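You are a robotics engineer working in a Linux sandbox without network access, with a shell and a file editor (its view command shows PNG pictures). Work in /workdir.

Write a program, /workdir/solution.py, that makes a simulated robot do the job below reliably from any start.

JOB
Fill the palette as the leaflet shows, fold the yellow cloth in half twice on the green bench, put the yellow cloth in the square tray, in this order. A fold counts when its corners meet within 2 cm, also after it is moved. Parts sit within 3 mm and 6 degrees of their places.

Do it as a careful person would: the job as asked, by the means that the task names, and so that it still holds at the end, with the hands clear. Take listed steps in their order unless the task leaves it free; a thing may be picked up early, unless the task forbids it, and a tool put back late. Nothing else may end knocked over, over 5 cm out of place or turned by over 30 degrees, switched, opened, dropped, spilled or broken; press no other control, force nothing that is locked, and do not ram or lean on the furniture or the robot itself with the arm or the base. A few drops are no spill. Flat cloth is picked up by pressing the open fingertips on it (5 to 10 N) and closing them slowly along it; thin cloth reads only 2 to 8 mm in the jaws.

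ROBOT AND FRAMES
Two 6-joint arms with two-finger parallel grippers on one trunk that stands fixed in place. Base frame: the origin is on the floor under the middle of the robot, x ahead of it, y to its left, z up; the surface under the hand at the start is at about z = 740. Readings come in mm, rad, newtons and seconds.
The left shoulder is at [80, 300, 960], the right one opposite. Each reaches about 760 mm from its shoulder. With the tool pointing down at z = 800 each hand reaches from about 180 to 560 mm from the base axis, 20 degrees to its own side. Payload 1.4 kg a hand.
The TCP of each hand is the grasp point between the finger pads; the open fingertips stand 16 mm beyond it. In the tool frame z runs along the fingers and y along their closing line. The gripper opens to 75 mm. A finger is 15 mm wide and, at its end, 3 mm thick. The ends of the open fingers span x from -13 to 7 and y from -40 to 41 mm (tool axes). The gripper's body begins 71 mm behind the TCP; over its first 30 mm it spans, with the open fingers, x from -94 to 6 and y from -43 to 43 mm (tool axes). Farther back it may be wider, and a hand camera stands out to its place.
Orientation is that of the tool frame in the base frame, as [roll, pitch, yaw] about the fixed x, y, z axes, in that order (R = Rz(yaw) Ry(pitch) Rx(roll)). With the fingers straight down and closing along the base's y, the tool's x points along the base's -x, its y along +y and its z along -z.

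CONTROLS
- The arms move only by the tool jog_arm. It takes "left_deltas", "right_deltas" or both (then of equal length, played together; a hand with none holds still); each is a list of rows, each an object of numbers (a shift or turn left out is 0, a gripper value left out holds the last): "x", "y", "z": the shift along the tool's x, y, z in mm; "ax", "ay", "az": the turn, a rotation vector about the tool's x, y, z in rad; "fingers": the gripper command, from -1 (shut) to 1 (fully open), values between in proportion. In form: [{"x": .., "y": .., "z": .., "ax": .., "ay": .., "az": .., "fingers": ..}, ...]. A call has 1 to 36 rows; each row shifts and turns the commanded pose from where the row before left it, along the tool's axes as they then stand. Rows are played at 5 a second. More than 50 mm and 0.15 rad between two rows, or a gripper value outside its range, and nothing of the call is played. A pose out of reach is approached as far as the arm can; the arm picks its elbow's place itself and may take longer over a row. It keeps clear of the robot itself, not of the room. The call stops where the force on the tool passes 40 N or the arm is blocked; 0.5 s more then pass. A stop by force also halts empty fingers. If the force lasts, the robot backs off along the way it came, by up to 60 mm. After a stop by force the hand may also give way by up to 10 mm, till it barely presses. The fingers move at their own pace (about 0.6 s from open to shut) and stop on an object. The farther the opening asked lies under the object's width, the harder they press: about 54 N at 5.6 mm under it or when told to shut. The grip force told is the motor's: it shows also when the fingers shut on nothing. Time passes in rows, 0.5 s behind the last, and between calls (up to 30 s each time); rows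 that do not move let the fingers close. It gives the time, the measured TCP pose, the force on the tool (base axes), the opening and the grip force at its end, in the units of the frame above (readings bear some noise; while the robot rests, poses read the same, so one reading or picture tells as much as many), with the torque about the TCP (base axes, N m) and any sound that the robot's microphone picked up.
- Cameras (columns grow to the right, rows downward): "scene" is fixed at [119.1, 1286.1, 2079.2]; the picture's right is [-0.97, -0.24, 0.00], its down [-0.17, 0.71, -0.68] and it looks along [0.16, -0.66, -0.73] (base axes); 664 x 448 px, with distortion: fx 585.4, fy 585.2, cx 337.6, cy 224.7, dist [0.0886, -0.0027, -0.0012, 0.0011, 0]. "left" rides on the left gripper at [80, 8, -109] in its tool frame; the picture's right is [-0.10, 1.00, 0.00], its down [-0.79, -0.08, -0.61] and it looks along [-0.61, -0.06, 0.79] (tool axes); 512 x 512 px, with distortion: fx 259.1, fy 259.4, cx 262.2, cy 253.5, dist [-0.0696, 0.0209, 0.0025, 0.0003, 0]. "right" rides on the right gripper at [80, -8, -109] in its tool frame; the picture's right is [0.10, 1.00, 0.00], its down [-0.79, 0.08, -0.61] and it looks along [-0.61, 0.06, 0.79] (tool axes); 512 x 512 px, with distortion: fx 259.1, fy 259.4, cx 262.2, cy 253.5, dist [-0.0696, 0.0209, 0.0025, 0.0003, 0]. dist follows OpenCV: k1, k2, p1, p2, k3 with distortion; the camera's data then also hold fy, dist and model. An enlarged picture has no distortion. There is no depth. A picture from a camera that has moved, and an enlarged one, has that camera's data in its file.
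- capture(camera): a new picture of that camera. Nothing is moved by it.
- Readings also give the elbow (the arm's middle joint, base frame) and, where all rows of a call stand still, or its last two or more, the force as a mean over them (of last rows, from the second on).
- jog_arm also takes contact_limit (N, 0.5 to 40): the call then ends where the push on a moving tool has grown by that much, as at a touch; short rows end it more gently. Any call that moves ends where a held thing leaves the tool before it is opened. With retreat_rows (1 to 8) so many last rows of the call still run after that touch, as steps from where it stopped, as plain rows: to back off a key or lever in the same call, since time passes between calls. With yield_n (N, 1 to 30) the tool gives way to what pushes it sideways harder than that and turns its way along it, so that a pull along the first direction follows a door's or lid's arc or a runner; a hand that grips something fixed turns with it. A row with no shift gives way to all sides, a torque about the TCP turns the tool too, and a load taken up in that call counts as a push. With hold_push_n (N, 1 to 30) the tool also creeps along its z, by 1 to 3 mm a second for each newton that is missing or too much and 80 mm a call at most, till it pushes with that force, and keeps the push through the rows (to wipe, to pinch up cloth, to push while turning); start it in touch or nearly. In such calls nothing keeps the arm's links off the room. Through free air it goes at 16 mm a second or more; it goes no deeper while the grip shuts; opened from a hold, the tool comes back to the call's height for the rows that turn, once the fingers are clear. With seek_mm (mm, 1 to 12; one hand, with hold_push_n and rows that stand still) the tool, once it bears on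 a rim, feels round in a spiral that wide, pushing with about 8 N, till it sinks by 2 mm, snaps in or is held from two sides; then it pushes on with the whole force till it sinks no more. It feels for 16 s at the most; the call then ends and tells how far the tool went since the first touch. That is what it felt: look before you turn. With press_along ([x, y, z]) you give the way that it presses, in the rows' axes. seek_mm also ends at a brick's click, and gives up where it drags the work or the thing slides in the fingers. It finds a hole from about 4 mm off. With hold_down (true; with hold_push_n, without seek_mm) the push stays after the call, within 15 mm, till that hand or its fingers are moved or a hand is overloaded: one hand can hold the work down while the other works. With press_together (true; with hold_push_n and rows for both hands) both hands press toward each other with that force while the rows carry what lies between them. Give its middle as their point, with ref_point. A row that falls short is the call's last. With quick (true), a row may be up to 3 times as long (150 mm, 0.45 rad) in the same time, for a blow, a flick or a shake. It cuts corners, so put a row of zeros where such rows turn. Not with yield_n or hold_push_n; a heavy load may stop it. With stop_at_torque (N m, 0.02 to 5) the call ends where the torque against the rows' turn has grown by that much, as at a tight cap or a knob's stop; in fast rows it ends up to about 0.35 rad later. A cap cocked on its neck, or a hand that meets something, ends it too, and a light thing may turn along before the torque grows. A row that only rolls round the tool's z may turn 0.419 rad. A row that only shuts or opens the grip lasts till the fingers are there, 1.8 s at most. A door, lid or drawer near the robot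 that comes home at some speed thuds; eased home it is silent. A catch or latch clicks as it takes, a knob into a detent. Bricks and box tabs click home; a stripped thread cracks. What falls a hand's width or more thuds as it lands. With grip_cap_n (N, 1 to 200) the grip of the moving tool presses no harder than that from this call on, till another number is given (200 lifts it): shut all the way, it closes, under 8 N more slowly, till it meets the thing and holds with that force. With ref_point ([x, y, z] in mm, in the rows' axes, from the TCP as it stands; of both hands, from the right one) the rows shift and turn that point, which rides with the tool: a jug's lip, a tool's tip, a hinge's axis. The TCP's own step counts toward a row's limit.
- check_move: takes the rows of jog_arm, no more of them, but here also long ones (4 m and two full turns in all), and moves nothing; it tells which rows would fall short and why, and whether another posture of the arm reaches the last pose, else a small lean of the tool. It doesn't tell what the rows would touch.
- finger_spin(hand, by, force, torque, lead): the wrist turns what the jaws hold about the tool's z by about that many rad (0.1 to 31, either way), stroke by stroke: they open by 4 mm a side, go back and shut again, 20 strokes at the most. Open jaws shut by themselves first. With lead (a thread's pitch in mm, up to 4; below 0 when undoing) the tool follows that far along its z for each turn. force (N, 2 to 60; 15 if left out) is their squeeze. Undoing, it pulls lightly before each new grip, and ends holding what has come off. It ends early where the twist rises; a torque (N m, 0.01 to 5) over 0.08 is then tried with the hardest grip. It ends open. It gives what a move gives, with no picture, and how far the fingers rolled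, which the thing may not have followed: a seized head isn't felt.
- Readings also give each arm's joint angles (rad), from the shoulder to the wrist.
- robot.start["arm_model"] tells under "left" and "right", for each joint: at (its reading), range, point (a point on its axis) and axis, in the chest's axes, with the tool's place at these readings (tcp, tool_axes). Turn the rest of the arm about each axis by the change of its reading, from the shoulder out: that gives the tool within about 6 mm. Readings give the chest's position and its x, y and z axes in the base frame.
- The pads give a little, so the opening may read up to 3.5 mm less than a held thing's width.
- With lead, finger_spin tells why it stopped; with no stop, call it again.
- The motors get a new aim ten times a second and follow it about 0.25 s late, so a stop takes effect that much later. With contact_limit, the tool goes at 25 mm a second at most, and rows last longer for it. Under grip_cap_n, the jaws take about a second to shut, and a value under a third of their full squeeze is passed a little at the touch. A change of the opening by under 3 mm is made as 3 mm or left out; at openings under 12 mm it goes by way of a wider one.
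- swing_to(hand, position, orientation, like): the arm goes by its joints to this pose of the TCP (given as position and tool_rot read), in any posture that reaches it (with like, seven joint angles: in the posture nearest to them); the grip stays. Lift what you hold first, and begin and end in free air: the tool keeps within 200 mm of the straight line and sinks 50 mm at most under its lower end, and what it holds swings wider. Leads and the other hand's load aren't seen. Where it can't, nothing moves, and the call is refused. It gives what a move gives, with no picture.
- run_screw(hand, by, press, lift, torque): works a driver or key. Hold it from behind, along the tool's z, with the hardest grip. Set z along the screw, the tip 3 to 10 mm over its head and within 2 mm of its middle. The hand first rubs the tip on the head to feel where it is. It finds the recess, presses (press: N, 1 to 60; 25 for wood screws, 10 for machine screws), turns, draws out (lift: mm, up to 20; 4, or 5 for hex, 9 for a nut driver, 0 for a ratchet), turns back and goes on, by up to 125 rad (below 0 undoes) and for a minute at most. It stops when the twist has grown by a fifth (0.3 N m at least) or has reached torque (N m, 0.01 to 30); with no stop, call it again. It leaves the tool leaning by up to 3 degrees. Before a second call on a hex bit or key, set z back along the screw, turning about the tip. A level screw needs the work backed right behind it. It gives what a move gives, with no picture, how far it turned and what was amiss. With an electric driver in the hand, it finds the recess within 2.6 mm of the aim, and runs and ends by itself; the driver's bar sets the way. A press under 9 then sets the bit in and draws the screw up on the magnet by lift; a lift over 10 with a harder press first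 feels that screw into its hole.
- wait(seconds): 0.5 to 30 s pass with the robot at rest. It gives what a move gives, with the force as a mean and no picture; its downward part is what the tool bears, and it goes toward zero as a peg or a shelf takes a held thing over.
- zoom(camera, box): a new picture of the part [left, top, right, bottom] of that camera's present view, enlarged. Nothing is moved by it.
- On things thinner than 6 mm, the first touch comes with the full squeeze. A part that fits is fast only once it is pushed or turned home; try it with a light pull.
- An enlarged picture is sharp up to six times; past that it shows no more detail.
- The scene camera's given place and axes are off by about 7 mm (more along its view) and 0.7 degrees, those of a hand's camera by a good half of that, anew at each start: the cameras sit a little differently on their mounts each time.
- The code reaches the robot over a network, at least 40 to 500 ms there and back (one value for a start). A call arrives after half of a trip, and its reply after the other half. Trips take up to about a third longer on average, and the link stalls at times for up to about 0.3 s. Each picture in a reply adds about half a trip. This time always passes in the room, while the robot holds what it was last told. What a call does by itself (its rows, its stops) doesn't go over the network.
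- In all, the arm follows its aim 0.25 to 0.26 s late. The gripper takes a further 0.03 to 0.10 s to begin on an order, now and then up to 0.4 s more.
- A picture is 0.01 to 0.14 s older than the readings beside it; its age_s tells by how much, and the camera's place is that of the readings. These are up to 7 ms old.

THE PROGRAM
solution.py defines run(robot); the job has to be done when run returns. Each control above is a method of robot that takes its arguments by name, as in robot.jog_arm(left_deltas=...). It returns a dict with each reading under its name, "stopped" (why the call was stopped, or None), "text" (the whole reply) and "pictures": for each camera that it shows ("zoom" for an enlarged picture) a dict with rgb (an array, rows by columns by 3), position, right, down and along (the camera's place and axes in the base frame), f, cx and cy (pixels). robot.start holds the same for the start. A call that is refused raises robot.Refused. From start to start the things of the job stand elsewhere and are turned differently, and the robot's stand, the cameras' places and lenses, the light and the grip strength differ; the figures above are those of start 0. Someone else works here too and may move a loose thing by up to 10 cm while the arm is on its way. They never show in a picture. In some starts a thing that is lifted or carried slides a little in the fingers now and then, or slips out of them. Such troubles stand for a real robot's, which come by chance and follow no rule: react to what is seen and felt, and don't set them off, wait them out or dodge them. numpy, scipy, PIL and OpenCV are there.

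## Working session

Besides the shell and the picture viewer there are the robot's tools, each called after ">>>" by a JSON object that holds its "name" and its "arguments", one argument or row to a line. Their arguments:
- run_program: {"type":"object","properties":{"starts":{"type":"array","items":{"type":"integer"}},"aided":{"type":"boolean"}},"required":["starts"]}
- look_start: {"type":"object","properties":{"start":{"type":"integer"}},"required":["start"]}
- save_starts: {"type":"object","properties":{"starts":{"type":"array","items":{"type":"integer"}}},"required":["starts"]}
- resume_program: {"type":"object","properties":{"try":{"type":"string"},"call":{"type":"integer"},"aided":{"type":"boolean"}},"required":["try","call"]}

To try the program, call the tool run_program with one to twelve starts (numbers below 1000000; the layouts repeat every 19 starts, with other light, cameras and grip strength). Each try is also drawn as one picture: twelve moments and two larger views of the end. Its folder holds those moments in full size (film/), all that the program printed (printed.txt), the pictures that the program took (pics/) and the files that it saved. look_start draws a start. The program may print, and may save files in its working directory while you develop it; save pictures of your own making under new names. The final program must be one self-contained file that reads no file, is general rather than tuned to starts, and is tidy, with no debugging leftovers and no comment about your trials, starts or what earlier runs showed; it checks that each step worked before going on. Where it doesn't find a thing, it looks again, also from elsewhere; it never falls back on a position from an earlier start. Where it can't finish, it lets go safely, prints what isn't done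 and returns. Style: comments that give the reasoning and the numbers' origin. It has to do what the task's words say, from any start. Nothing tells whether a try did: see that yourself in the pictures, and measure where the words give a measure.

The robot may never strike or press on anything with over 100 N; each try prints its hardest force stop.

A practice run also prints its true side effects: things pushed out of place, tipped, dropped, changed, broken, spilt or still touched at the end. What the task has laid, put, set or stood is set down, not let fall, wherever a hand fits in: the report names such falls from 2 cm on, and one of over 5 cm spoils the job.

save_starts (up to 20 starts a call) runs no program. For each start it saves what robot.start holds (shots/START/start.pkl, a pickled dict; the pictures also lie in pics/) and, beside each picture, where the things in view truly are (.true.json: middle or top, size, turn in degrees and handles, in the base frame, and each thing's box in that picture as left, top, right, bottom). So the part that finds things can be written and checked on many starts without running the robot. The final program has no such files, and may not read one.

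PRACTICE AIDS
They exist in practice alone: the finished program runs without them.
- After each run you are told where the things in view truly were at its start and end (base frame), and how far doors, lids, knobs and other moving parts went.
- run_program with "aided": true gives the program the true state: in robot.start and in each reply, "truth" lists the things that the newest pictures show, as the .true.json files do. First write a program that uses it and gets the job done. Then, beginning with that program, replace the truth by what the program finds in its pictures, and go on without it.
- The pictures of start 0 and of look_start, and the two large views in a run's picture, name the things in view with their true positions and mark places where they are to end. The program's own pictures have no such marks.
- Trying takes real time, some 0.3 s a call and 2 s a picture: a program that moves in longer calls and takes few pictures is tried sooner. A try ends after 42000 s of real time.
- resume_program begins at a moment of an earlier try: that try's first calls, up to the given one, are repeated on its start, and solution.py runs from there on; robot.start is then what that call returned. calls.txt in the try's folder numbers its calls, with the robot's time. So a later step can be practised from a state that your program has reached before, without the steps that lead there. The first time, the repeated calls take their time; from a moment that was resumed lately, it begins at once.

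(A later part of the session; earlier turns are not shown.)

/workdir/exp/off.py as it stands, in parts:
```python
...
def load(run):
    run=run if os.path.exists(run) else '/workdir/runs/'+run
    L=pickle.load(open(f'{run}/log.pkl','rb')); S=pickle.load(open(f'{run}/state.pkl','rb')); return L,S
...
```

```bash
cd /workdir && for s in 2 6 10 19 21 25 44 47; do echo "== $s"; grep -E "^(iron|   pressed|   swept|  IRON|fold2|  over|  close|  right off)" runs/057_start$s/notes.txt | cut -c1-170 | tail -n +9 | head -12; done
```

```text
== 2
  close L1 [268, 223, 748] 2 [1, -1, 5] 3 [5, -41, 56] 4 [6, -51, 46] max 70 top 808.0 log 40
  over L1 [268, 224, 745] 2 [2, 0, 8] 3 [11, -2, 26] 4 [13, -13, 18] max 28 top 785.0 log 40
  right off L1 [268, 224, 747] 2 [2, 0, 7] 3 [9, -2, 25] 4 [10, -13, 17] max 27 top 781.0 log 41
fold2 L1 [267, 224, 741] 2 [1, 2, 1] 3 [-7, 11, 2] 4 [-8, 2, 6] max 13 top 764.0 log 42
   pressed L1 [267, 224, 741] 2 [1, 2, 1] 3 [-6, 11, 3] 4 [-8, 2, 7] max 13 top 765.0 log 47
  IRON left tilt 0.02 0.023 -0.014 force 6 down [0.6 0.7 6.7] slid [ 2.4 20.6 -0.9] None lean 0.02
   swept L1 [263, 212, 741] 2 [1, 2, 1] 3 [-8, 11, 3] 4 [-11, 1, 5] max 14 top 764.0 log 47
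iron y L1 [263, 215, 741] 2 [1, 2, 1] 3 [-8, 11, 3] 4 [-11, 1, 5] max 14 top 764.0 log 48
   pressed L1 [263, 215, 741] 2 [1, 2, 1] 3 [-8, 11, 3] 4 [-11, 2, 6] max 14 top 764.0 log 48
  IRON left tilt 0.02 0.016 -0.05 force 6 down [ 1.3 -0.6  5.7] slid [-11.   -2.9   2.4] None lean 0.02
   swept L1 [236, 213, 741] 2 [1, 3, 1] 3 [0, 11, 18] 4 [-6, 1, 23] max 24 top 764.0 log 48
iron x L1 [230, 213, 741] 2 [1, 2, 1] 3 [-1, 11, 19] 4 [-9, -2, 26] max 28 top 767.0 log 49
== 6
  close L1 [262, 204, 747] 2 [-2, 0, 2] 3 [24, -41, 57] 4 [3, -54, 46] max 74 top 817.0 log 40
  over L1 [259, 207, 743] 2 [0, 1, 2] 3 [30, -3, 29] 4 [9, -15, 19] max 42 top 794.0 log 40
  right off L1 [257, 208, 743] 2 [0, 1, 2] 3 [28, -3, 29] 4 [7, -16, 19] max 40 top 782.0 log 41
fold2 L1 [255, 208, 744] 2 [0, 1, 2] 3 [1, 12, 17] 4 [-1, -15, 19] max 27 top 764.0 log 42
   pressed L1 [255, 208, 744] 2 [0, 1, 2] 3 [0, 12, 17] 4 [-2, -16, 19] max 28 top 764.0 log 47
  IRON left tilt 0.02 0.022 -0.014 force 6 down [ 0.4 -0.9  6.3] slid [ 1.9 20.3  0.3] None lean 0.02
   swept L1 [254, 212, 741] 2 [0, 1, 1] 3 [-4, -1, 18] 4 [15, -1, 11] max 20 top 761.0 log 47
iron y L1 [254, 212, 741] 2 [0, 1, 1] 3 [-4, 0, 18] 4 [6, -2, 19] max 20 top 762.0 log 48
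   pressed L1 [254, 212, 741] 2 [0, 1, 1] 3 [-4, 0, 19] 4 [2, -3, 24] max 24 top 765.0 log 48
  IRON left tilt 0.02 0.024 -0.03 force 6 down [ 0.1 -0.   5.2] slid [-13.8  -2.2   1.5] None lean 0.02
   swept L1 [241, 211, 740] 2 [-1, 1, 1] 3 [-5, 5, 18] 4 [-14, -6, 17] max 23 top 764.0 log 48
iron x L1 [238, 213, 742] 2 [-1, 0, 1] 3 [-4, 8, 18] 4 [-20, -4, 11] max 23 top 762.0 log 49
== 10
  close L1 [263, 207, 752] 2 [-2, 1, 3] 3 [7, -36, 51] 4 [1, -54, 48] max 72 top 806.0 log 40
  over L1 [261, 211, 746] 2 [-2, 0, 2] 3 [12, -1, 22] 4 [6, -18, 19] max 27 top 785.0 log 40
  right off L1 [260, 211, 746] 2 [-1, 0, 3] 3 [13, -1, 22] 4 [7, -18, 19] max 27 top 769.0 log 41
fold2 L1 [260, 212, 745] 2 [-2, 0, 2] 3 [-1, 7, 4] 4 [5, -1, 8] max 11 top 760.0 log 42
   pressed L1 [260, 212, 741] 2 [-2, 0, 2] 3 [-1, 7, 5] 4 [5, -1, 12] max 13 top 760.0 log 47
  IRON left tilt 0.02 0.024 -0.017 force 6 down [-0.1 -0.7  6.4] slid [ 2.1 20.5 -1.1] None lean 0.02
   swept L1 [256, 202, 743] 2 [-2, 1, 2] 3 [-2, 7, 3] 4 [0, -2, 8] max 10 top 759.0 log 47
iron y L1 [256, 204, 741] 2 [-2, 0, 2] 3 [-2, 7, 5] 4 [1, -1, 10] max 10 top 759.0 log 48
   pressed L1 [256, 204, 742] 2 [-2, 0, 2] 3 [-3, 6, 5] 4 [0, -4, 12] max 13 top 759.0 log 48
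  IRON left tilt 0.02 0.016 -0.042 force 6 down [0.2 0.3 6.1] slid [-13.7  -5.5   1.7] None lean 0.02
   swept L1 [226, 199, 736] 2 [-2, 0, 1] 3 [-4, 5, 9] 4 [-6, -4, 12] max 14 top 757.0 log 48
iron x L1 [219, 198, 731] 2 [-2, 0, 1] 3 [-5, 6, 4] 4 [-8, -4, 7] max 11 top 756.0 log 49
== 19
  close L1 [291, 204, 746] 2 [-1, -1, 1] 3 [6, -45, 50] 4 [-2, -56, 47] max 73 top 815.0 log 40
  over L1 [293, 216, 744] 2 [0, 0, 4] 3 [7, -19, 21] 4 [-1, -29, 18] max 34 top 787.0 log 40
  right off L1 [293, 216, 744] 2 [0, 0, 4] 3 [7, -19, 21] 4 [-1, -29, 18] max 34 top 783.0 log 41
fold2 L1 [293, 216, 742] 2 [-1, 1, 2] 3 [-4, 2, 9] 4 [-4, -15, 14] max 21 top 778.0 log 42
   pressed L1 [293, 216, 742] 2 [-1, 1, 2] 3 [-5, 2, 7] 4 [-4, -17, 13] max 22 top 778.0 log 47
  IRON left tilt 0.05 0.05 0.007 force 6 down [-0.1 -0.1  6.5] slid [ 3.5 20.6 -0.2] None lean 0.05
   swept L1 [286, 205, 741] 2 [0, 0, 2] 3 [-4, 4, 6] 4 [-1, -14, 11] max 19 top 778.0 log 47
iron y L1 [287, 207, 742] 2 [0, 0, 1] 3 [-4, 5, 7] 4 [-2, -13, 9] max 18 top 778.0 log 48
   pressed L1 [287, 207, 741] 2 [0, 1, 2] 3 [-4, 5, 8] 4 [-4, -14, 10] max 19 top 778.0 log 48
  IRON left tilt 0.05 0.055 0.017 force 6 down [0.6 0.1 5.5] slid [-19.    1.8  -0.2] None lean 0.05
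   swept L1 [300, 209, 741] 2 [0, 1, 2] 3 [-3, 6, 7] 4 [-5, -13, 10] max 19 top 776.0 log 48
iron x L1 [299, 210, 742] 2 [-1, 0, 1] 3 [-3, 6, 6] 4 [-5, -14, 9] max 20 top 776.0 log 49
== 21
  close L1 [283, 209, 745] 2 [-1, 0, 3] 3 [14, -43, 60] 4 [3, -65, 39] max 76 top 816.0 log 40
  over L1 [282, 212, 743] 2 [0, 0, 3] 3 [17, -6, 29] 4 [6, -29, 10] max 34 top 793.0 log 40
  right off L1 [281, 212, 742] 2 [0, 0, 3] 3 [15, -6, 30] 4 [4, -28, 12] max 34 top 777.0 log 41
fold2 L1 [281, 211, 741] 2 [0, 1, 2] 3 [-3, 14, 2] 4 [0, 0, 18] max 21 top 760.0 log 42
   pressed L1 [281, 211, 742] 2 [0, 1, 1] 3 [-3, 14, 1] 4 [-2, -1, 17] max 22 top 760.0 log 47
  IRON left tilt 0.05 0.054 0.015 force 6 down [-1.1  0.3  6.5] slid [ 0.5 19.8  0.3] None lean 0.05
   swept L1 [278, 197, 741] 2 [-1, 1, 2] 3 [-5, 12, 1] 4 [-4, 6, 12] max 14 top 761.0 log 47
iron y L1 [278, 199, 741] 2 [-1, 1, 2] 3 [-5, 13, 1] 4 [-5, 7, 11] max 14 top 760.0 log 48
   pressed L1 [278, 199, 741] 2 [-1, 1, 2] 3 [-5, 12, 2] 4 [-5, 7, 12] max 15 top 760.0 log 48
  IRON left tilt 0.05 0.047 -0.001 force 6 down [0.3 0.3 6.3] slid [-17.5  -1.4  -0.6] None lean 0.05
   swept L1 [293, 203, 741] 2 [-1, 0, 2] 3 [-5, 13, 3] 4 [-8, 7, 11] max 15 top 760.0 log 48
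iron x L1 [287, 202, 741] 2 [-1, 0, 2] 3 [-5, 12, 2] 4 [-9, 6, 10] max 15 top 760.0 log 49
== 25
  close L1 [293, 176, 741] 2 [-6, -2, 0] 3 [5, -46, 56] 4 [12, -51, 56] max 77 top 818.0 log 40
  over L1 [294, 177, 741] 2 [-7, -1, 2] 3 [3, -3, 20] 4 [9, -9, 24] max 28 top 791.0 log 40
  right off L1 [293, 177, 741] 2 [-6, -1, 2] 3 [2, -3, 20] 4 [8, -9, 24] max 27 top 768.0 log 41
fold2 L1 [290, 176, 741] 2 [-6, -1, 1] 3 [-14, 5, 4] 4 [-2, -3, 9] max 15 top 762.0 log 42
   pressed L1 [291, 176, 741] 2 [-7, -1, 1] 3 [-15, 6, 7] 4 [-10, -3, 9] max 18 top 762.0 log 47
  IRON left tilt 0.05 0.053 -0.001 force 6 down [-0.1 -0.3  7.7] slid [-0.6 18.2 -0.3] None lean 0.05
   swept L1 [285, 161, 741] 2 [-6, -3, 0] 3 [-15, 3, 0] 4 [-13, -4, 8] max 16 top 762.0 log 47
iron y L1 [286, 169, 741] 2 [-6, -1, 1] 3 [-15, 5, 1] 4 [-13, -1, 5] max 16 top 762.0 log 48
   pressed L1 [286, 169, 741] 2 [-6, -1, 1] 3 [-16, 5, 1] 4 [-14, -1, 7] max 17 top 762.0 log 48
  IRON left tilt 0.05 0.052 0.01 force 6 down [0.1 0.2 7.1] slid [-17.2  -1.6  -0. ] None lean 0.05
   swept L1 [302, 175, 741] 2 [-6, -2, 1] 3 [-16, 5, 0] 4 [-16, -1, 3] max 17 top 763.0 log 48
iron x L1 [299, 174, 741] 2 [-6, -1, 2] 3 [-17, 5, 0] 4 [-16, -1, 3] max 18 top 762.0 log 49
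== 44
  close L1 [255, 196, 747] 2 [0, 0, 2] 3 [4, -48, 49] 4 [5, -51, 48] max 70 top 810.0 log 40
  over L1 [256, 207, 742] 2 [1, 1, 2] 3 [4, -20, 21] 4 [4, -24, 20] max 31 top 785.0 log 40
  right off L1 [256, 207, 743] 2 [1, 2, 2] 3 [-2, -20, 21] 4 [-1, -24, 20] max 32 top 774.0 log 41
fold2 L1 [256, 207, 742] 2 [1, 2, 2] 3 [-2, -10, 17] 4 [2, -11, 19] max 22 top 773.0 log 42
   pressed L1 [256, 207, 743] 2 [1, 2, 1] 3 [-2, -10, 17] 4 [3, -12, 20] max 24 top 773.0 log 47
  IRON left tilt 0.02 0.019 -0.031 force 6 down [ 0.8 -0.5  6.2] slid [ 4.6 14.8  0.8] None lean 0.02
   swept L1 [258, 210, 741] 2 [-1, 2, 0] 3 [-9, 1, 5] 4 [0, 8, 26] max 27 top 773.0 log 47
iron y L1 [259, 209, 744] 2 [-3, -1, 2] 3 [-12, 5, 9] 4 [4, 27, 27] max 38 top 780.0 log 48
   pressed L1 [258, 212, 742] 2 [-3, -1, 2] 3 [-3, -2, 24] 4 [6, 13, 30] max 33 top 777.0 log 48
  IRON left tilt 0.02 0.019 -0.062 force 6 down [0.4 0.5 5.9] slid [-6.4 -5.4  2.4] None lean 0.02
   swept L1 [238, 211, 741] 2 [-2, 0, 2] 3 [-12, 1, 9] 4 [-9, 10, 27] max 30 top 770.0 log 48
iron x L1 [235, 212, 741] 2 [-1, -1, 1] 3 [-12, 0, 5] 4 [-19, 10, 16] max 27 top 771.0 log 49
== 47
  close L1 [301, 213, 746] 2 [-2, 2, 3] 3 [9, -35, 58] 4 [3, -49, 57] max 75 top 814.0 log 40
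  over L1 [300, 214, 742] 2 [-1, 3, 2] 3 [11, 2, 29] 4 [3, -8, 26] max 31 top 791.0 log 40
  right off L1 [300, 214, 742] 2 [-2, 3, 2] 3 [10, 2, 29] 4 [1, -8, 26] max 31 top 771.0 log 41
fold2 L1 [300, 213, 743] 2 [-2, 3, 2] 3 [2, 15, 5] 4 [-1, 8, 12] max 16 top 763.0 log 42
   pressed L1 [300, 213, 743] 2 [-2, 3, 2] 3 [2, 14, 9] 4 [-2, 7, 15] max 17 top 763.0 log 47
  IRON left tilt 0.05 0.055 0.012 force 6 down [0.  1.2 6.5] slid [ 0.9 20.4  0.2] None lean 0.05
   swept L1 [295, 201, 743] 2 [-2, 2, 2] 3 [0, 14, 5] 4 [-3, 7, 11] max 15 top 763.0 log 47
iron y L1 [296, 203, 742] 2 [-2, 3, 2] 3 [0, 14, 6] 4 [-3, 8, 11] max 15 top 762.0 log 48
   pressed L1 [296, 203, 742] 2 [-2, 3, 2] 3 [0, 14, 7] 4 [-3, 7, 14] max 16 top 762.0 log 48
  IRON left tilt 0.05 0.044 0.006 force 6 down [ 1.  -0.3  5.8] slid [-20.1   1.1  -0.1] None lean 0.05
   swept L1 [307, 207, 742] 2 [-2, 2, 2] 3 [2, 14, 6] 4 [-2, 7, 12] max 15 top 762.0 log 48
iron x L1 [304, 206, 742] 2 [-2, 3, 2] 3 [0, 14, 6] 4 [-3, 8, 12] max 15 top 762.0 log 49
```

```bash
cd /workdir && cat exp/showtag.py; python3 exp/showtag.py 057 "iron2=[3,4,5]" 6 300 2,6,19,21,25,44,47,10; ls -la v | tail -5
```

```text
import sys,glob,pickle
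sys.path.insert(0,'/workdir/exp'); from sheet import sheet
# showtag.py RUNNO "tag:slice,..." cols size starts
ims=[];tags=[]
for s in sys.argv[5].split(','):
    L=pickle.load(open(f'/workdir/runs/{int(sys.argv[1]):03d}_start{s}/log.pkl','rb'))
    for part in sys.argv[2].split(';'):
        tag,ids=part.split('=')
        have=[i for i,l in enumerate(L) if l['tag']==tag]
        for k in eval(ids):
            if -len(have)<=k<len(have): i=have[k]; ims.append(L[i]['pic']['rgb'][:,:,::-1]); tags.append(f"s{s} {i} {L[i]['cam'][0]} {tag}")
sheet(ims,int(sys.argv[3]),int(sys.argv[4]),tags=tags)
-rw-r--r--  1 agent agent 1796844 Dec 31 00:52 sc1.png
-rw-r--r--  1 agent agent 1906276 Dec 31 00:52 sc2.png
-rw-r--r--  1 agent agent 1797206 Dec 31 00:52 sc3.png
-rw-r--r--  1 agent agent 1341109 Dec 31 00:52 sc4.png
drwxr-xr-x  2 agent agent   20480 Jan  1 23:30 set
```

View /workdir/v/a.png

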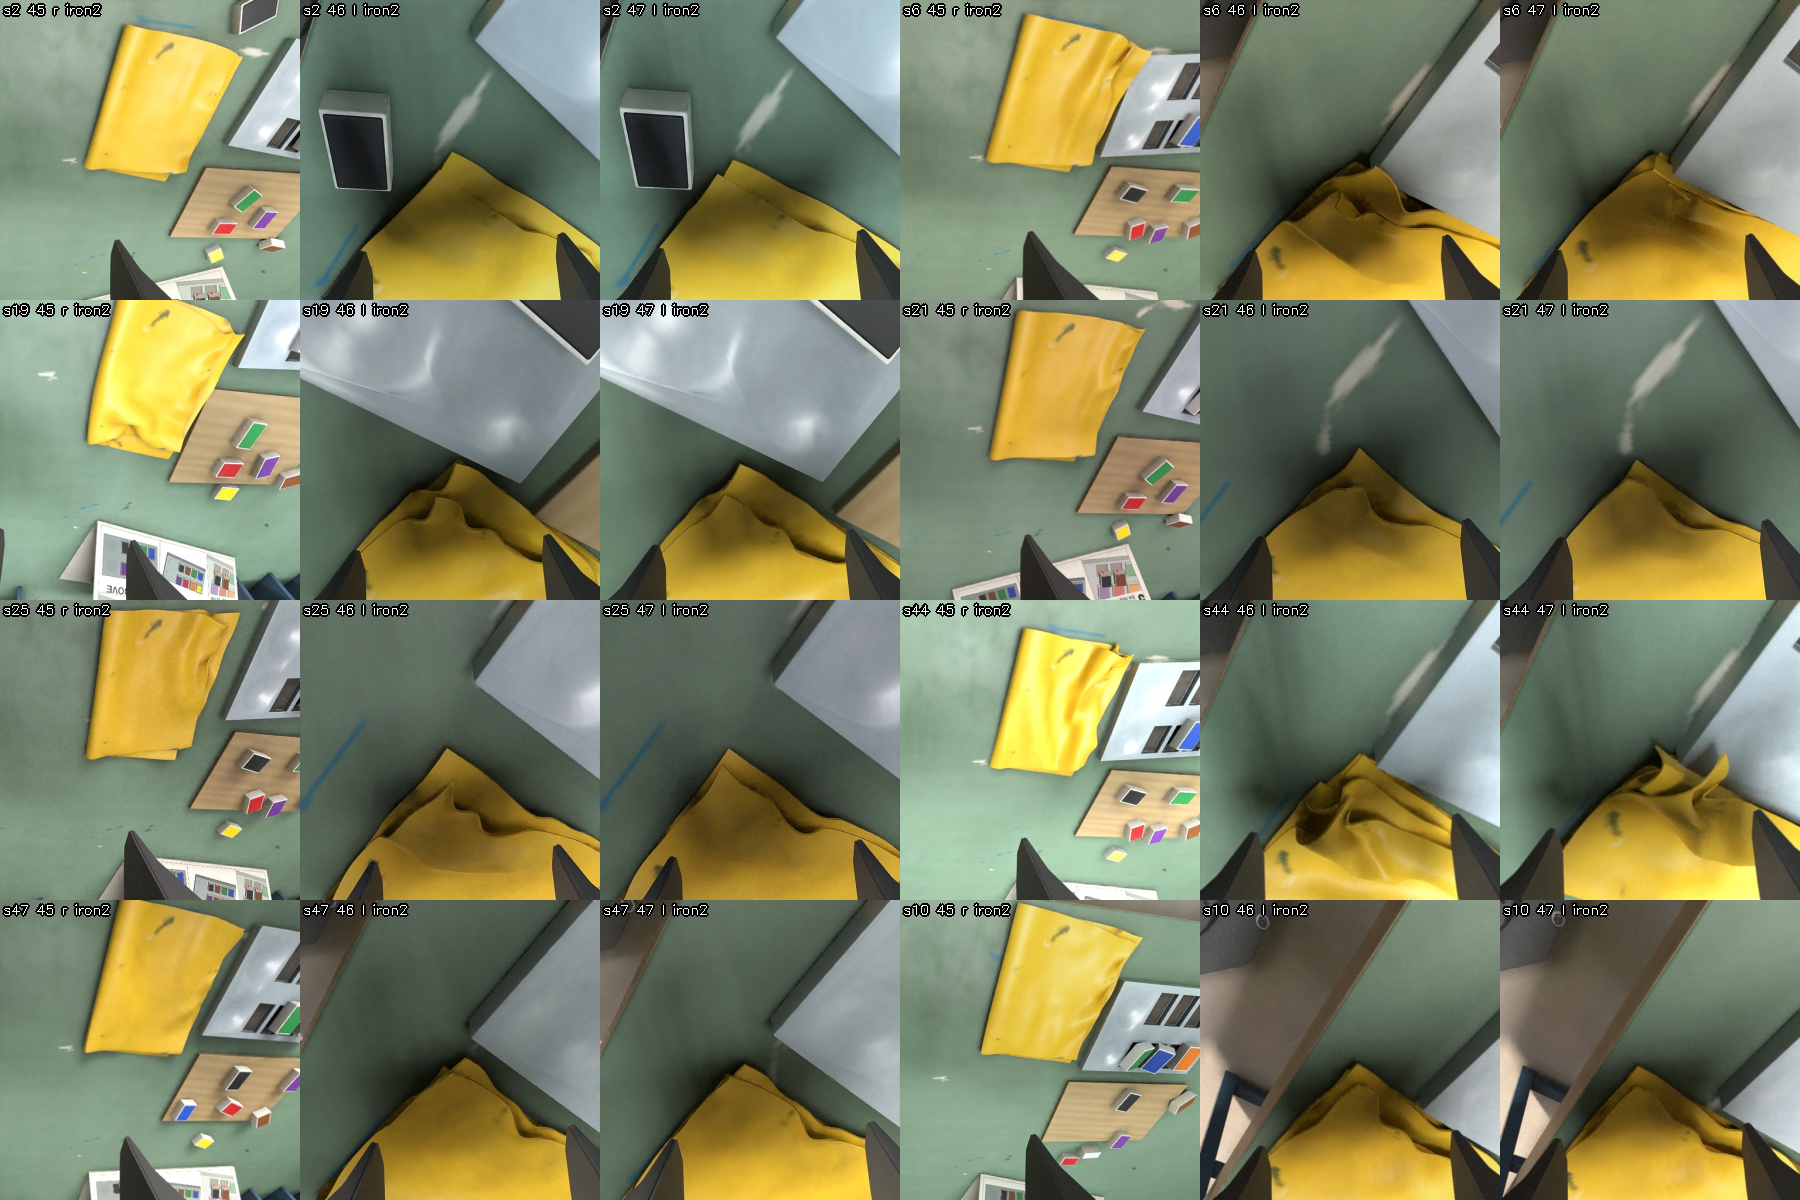

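```bash
cd /workdir && python3 exp/showtag.py 057 "iron1=[0,1,2,3]" 8 230 9,28,14,38,2,21,10,47,25,19
```

```text
(no output)
```

View /workdir/v/a.png

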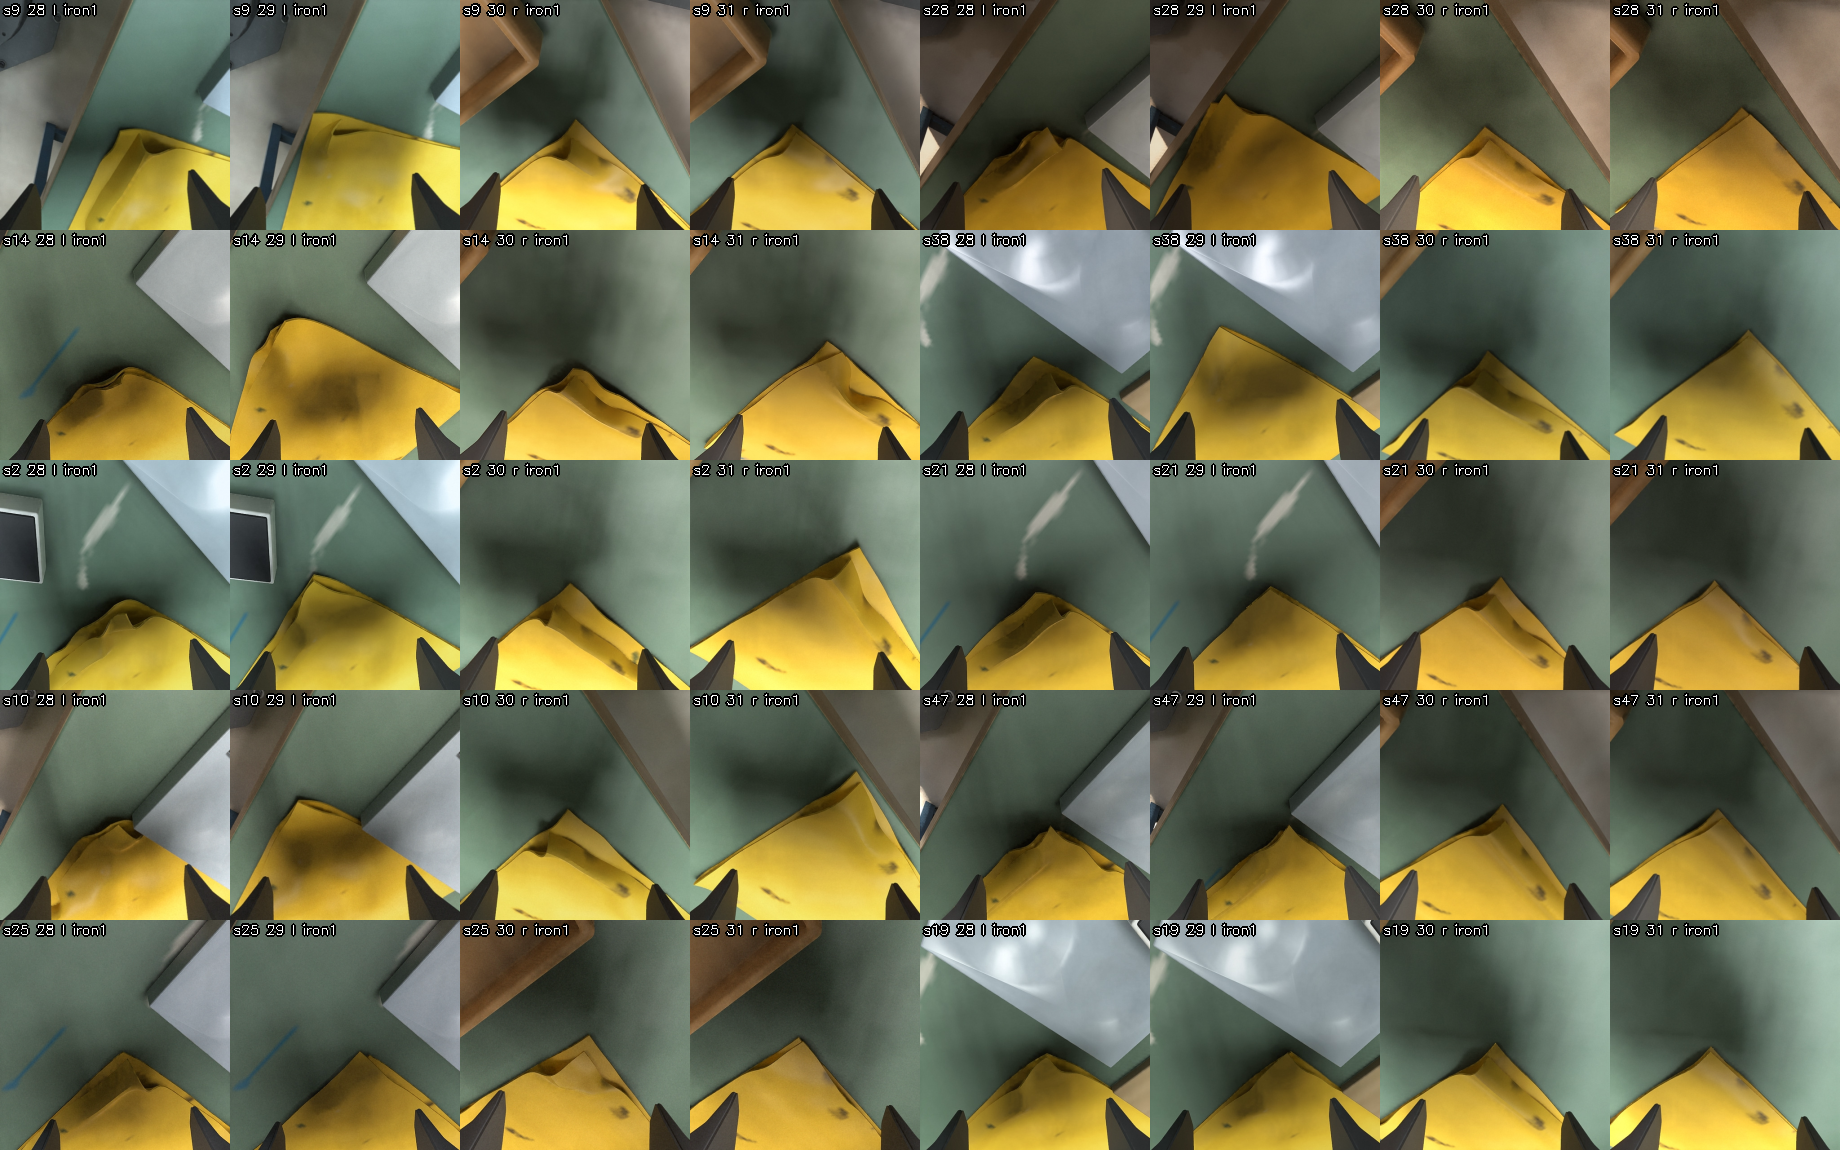

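```bash
cd /workdir && cat > exp/room2.py <<'E'
import pickle,numpy as np
L=pickle.load(open('exp/lay.pkl','rb'))
for k in sorted(L):
    t=L[k] if isinstance(L[k],dict) else {x['name']:x for x in L[k]}
    p=t['china palette']; a=np.radians(p['yaw']); R=np.array([[np.cos(a),-np.sin(a)],[np.sin(a),np.cos(a)]])
    C=np.array([[sx*100,sy*60] for sx,sy in((1,1),(1,-1),(-1,-1),(-1,1))])@R.T+p['centre'][:2]
    b=[n for n in t if 'board' in n or 'mat' in n]
    print(k,'pal',np.round(p['centre'][:2]),round(p['yaw']),'min y',C[C[:,1].argmin()].round(),[ (n,np.round(t[n]['centre'][:2]),t[n].get('size')) for n in b],'tray',np.round(t['square tray']['centre'][:2]))
E
python3 exp/room2.py; grep -h "^room \[" runs/057_start*/notes.txt runs/056_start*/notes.txt; for f in runs/056_start*/notes.txt; do echo $f $(grep -h "^room \[" $f); done
```

```text
0 pal [254. 324.] -87 min y [199. 221.] [('pan board', array([415., 330.]), [240.0, 140.0, 9.0])] tray [ 305. -291.]
1 pal [305. 370.] -90 min y [365. 270.] [('pan board', array([465., 380.]), [240.0, 140.0, 9.0])] tray [ 333. -149.]
2 pal [308. 375.] -95 min y [359. 270.] [('pan board', array([465., 380.]), [240.0, 140.0, 9.0])] tray [ 325. -214.]
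3 pal [309. 356.] -91 min y [367. 255.] [('pan board', array([465., 380.]), [240.0, 140.0, 9.0])] tray [ 329. -214.]
4 pal [256. 243.] -97 min y [303. 136.] [('pan board', array([415., 280.]), [240.0, 140.0, 9.0])] tray [ 307. -304.]
5 pal [253. 338.] -92 min y [309. 236.] [('pan board', array([415., 380.]), [240.0, 140.0, 9.0])] tray [ 299. -238.]
6 pal [308. 319.] -83 min y [261. 212.] [('pan board', array([465., 380.]), [240.0, 140.0, 9.0])] tray [ 339. -134.]
7 pal [255. 320.] -90 min y [315. 220.] [('pan board', array([413., 334.]), [240.0, 140.0, 9.0])] tray [ 301. -227.]
8 pal [255. 270.] -90 min y [315. 170.] [('pan board', array([415., 280.]), [240.0, 140.0, 9.0])] tray [ 298. -308.]
9 pal [354. 339.] -90 min y [414. 239.] [('pan board', array([515., 380.]), [240.0, 140.0, 9.0])] tray [ 395. -236.]
10 pal [360. 318.] -90 min y [420. 218.] [('pan board', array([515., 330.]), [240.0, 140.0, 9.0])] tray [ 422. -273.]
11 pal [255. 320.] -90 min y [315. 220.] [('pan board', array([415., 330.]), [240.0, 140.0, 9.0])] tray [ 295. -272.]
12 pal [255. 270.] -90 min y [315. 170.] [('pan board', array([415., 280.]), [240.0, 140.0, 9.0])] tray [ 292. -349.]
13 pal [255. 420.] -90 min y [315. 320.] [('pan board', array([415., 430.]), [240.0, 140.0, 9.0])] tray [ 283. -150.]
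14 pal [305. 358.] -90 min y [365. 258.] [('pan board', array([465., 430.]), [240.0, 140.0, 9.0])] tray [ 352. -205.]
15 pal [254. 374.] -88 min y [198. 272.] [('pan board', array([415., 380.]), [240.0, 140.0, 9.0])] tray [ 303. -166.]
16 pal [355. 309.] -91 min y [413. 208.] [('pan board', array([516., 337.]), [240.0, 140.0, 9.0])] tray [ 412. -235.]
17 pal [309. 359.] -91 min y [367. 258.] [('pan board', array([465., 380.]), [240.0, 140.0, 9.0])] tray [ 351. -249.]
18 pal [355. 256.] -82 min y [310. 149.] [('pan board', array([515., 330.]), [240.0, 140.0, 9.0])] tray [ 397. -210.]
room [439.  49. 740.] end -447
room [439.  65. 740.] end -351
room [404.  46. 740.] end -450
room [439.  65. 740.] end -399
room [439.  65. 740.] end -399
room [439.  49. 740.] end -399
room [439.  65. 740.] end -402
room [407.  46. 740.] end -450
room [439.  49. 740.] end -399
room [439.  65. 740.] end -399
room [439.  49. 740.] end -399
room [439.  65. 740.] end -402
room [439.  65. 740.] end -402
room [434.  49. 740.] end -450
room [434.  30. 740.] end -501
room [416.  46. 740.] end -453
room [439.  30. 740.] end -498
room [404.  65. 740.] end -399
room [439.  43. 740.] end -453
room [439.  40. 740.] end -450
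room [439.  65. 740.] end -402
runs/056_start60/notes.txt
runs/056_start61/notes.txt
runs/056_start62/notes.txt room [439. 65. 740.] end -402
runs/056_start64/notes.txt room [434. 49. 740.] end -450
runs/056_start65/notes.txt room [434. 30. 740.] end -501
runs/056_start68/notes.txt room [416. 46. 740.] end -453
runs/056_start69/notes.txt room [439. 30. 740.] end -498
runs/056_start70/notes.txt
runs/056_start72/notes.txt room [404. 65. 740.] end -399
runs/056_start73/notes.txt room [439. 43. 740.] end -453
runs/056_start75/notes.txt room [439. 40. 740.] end -450
runs/056_start77/notes.txt room [439. 65. 740.] end -402
```

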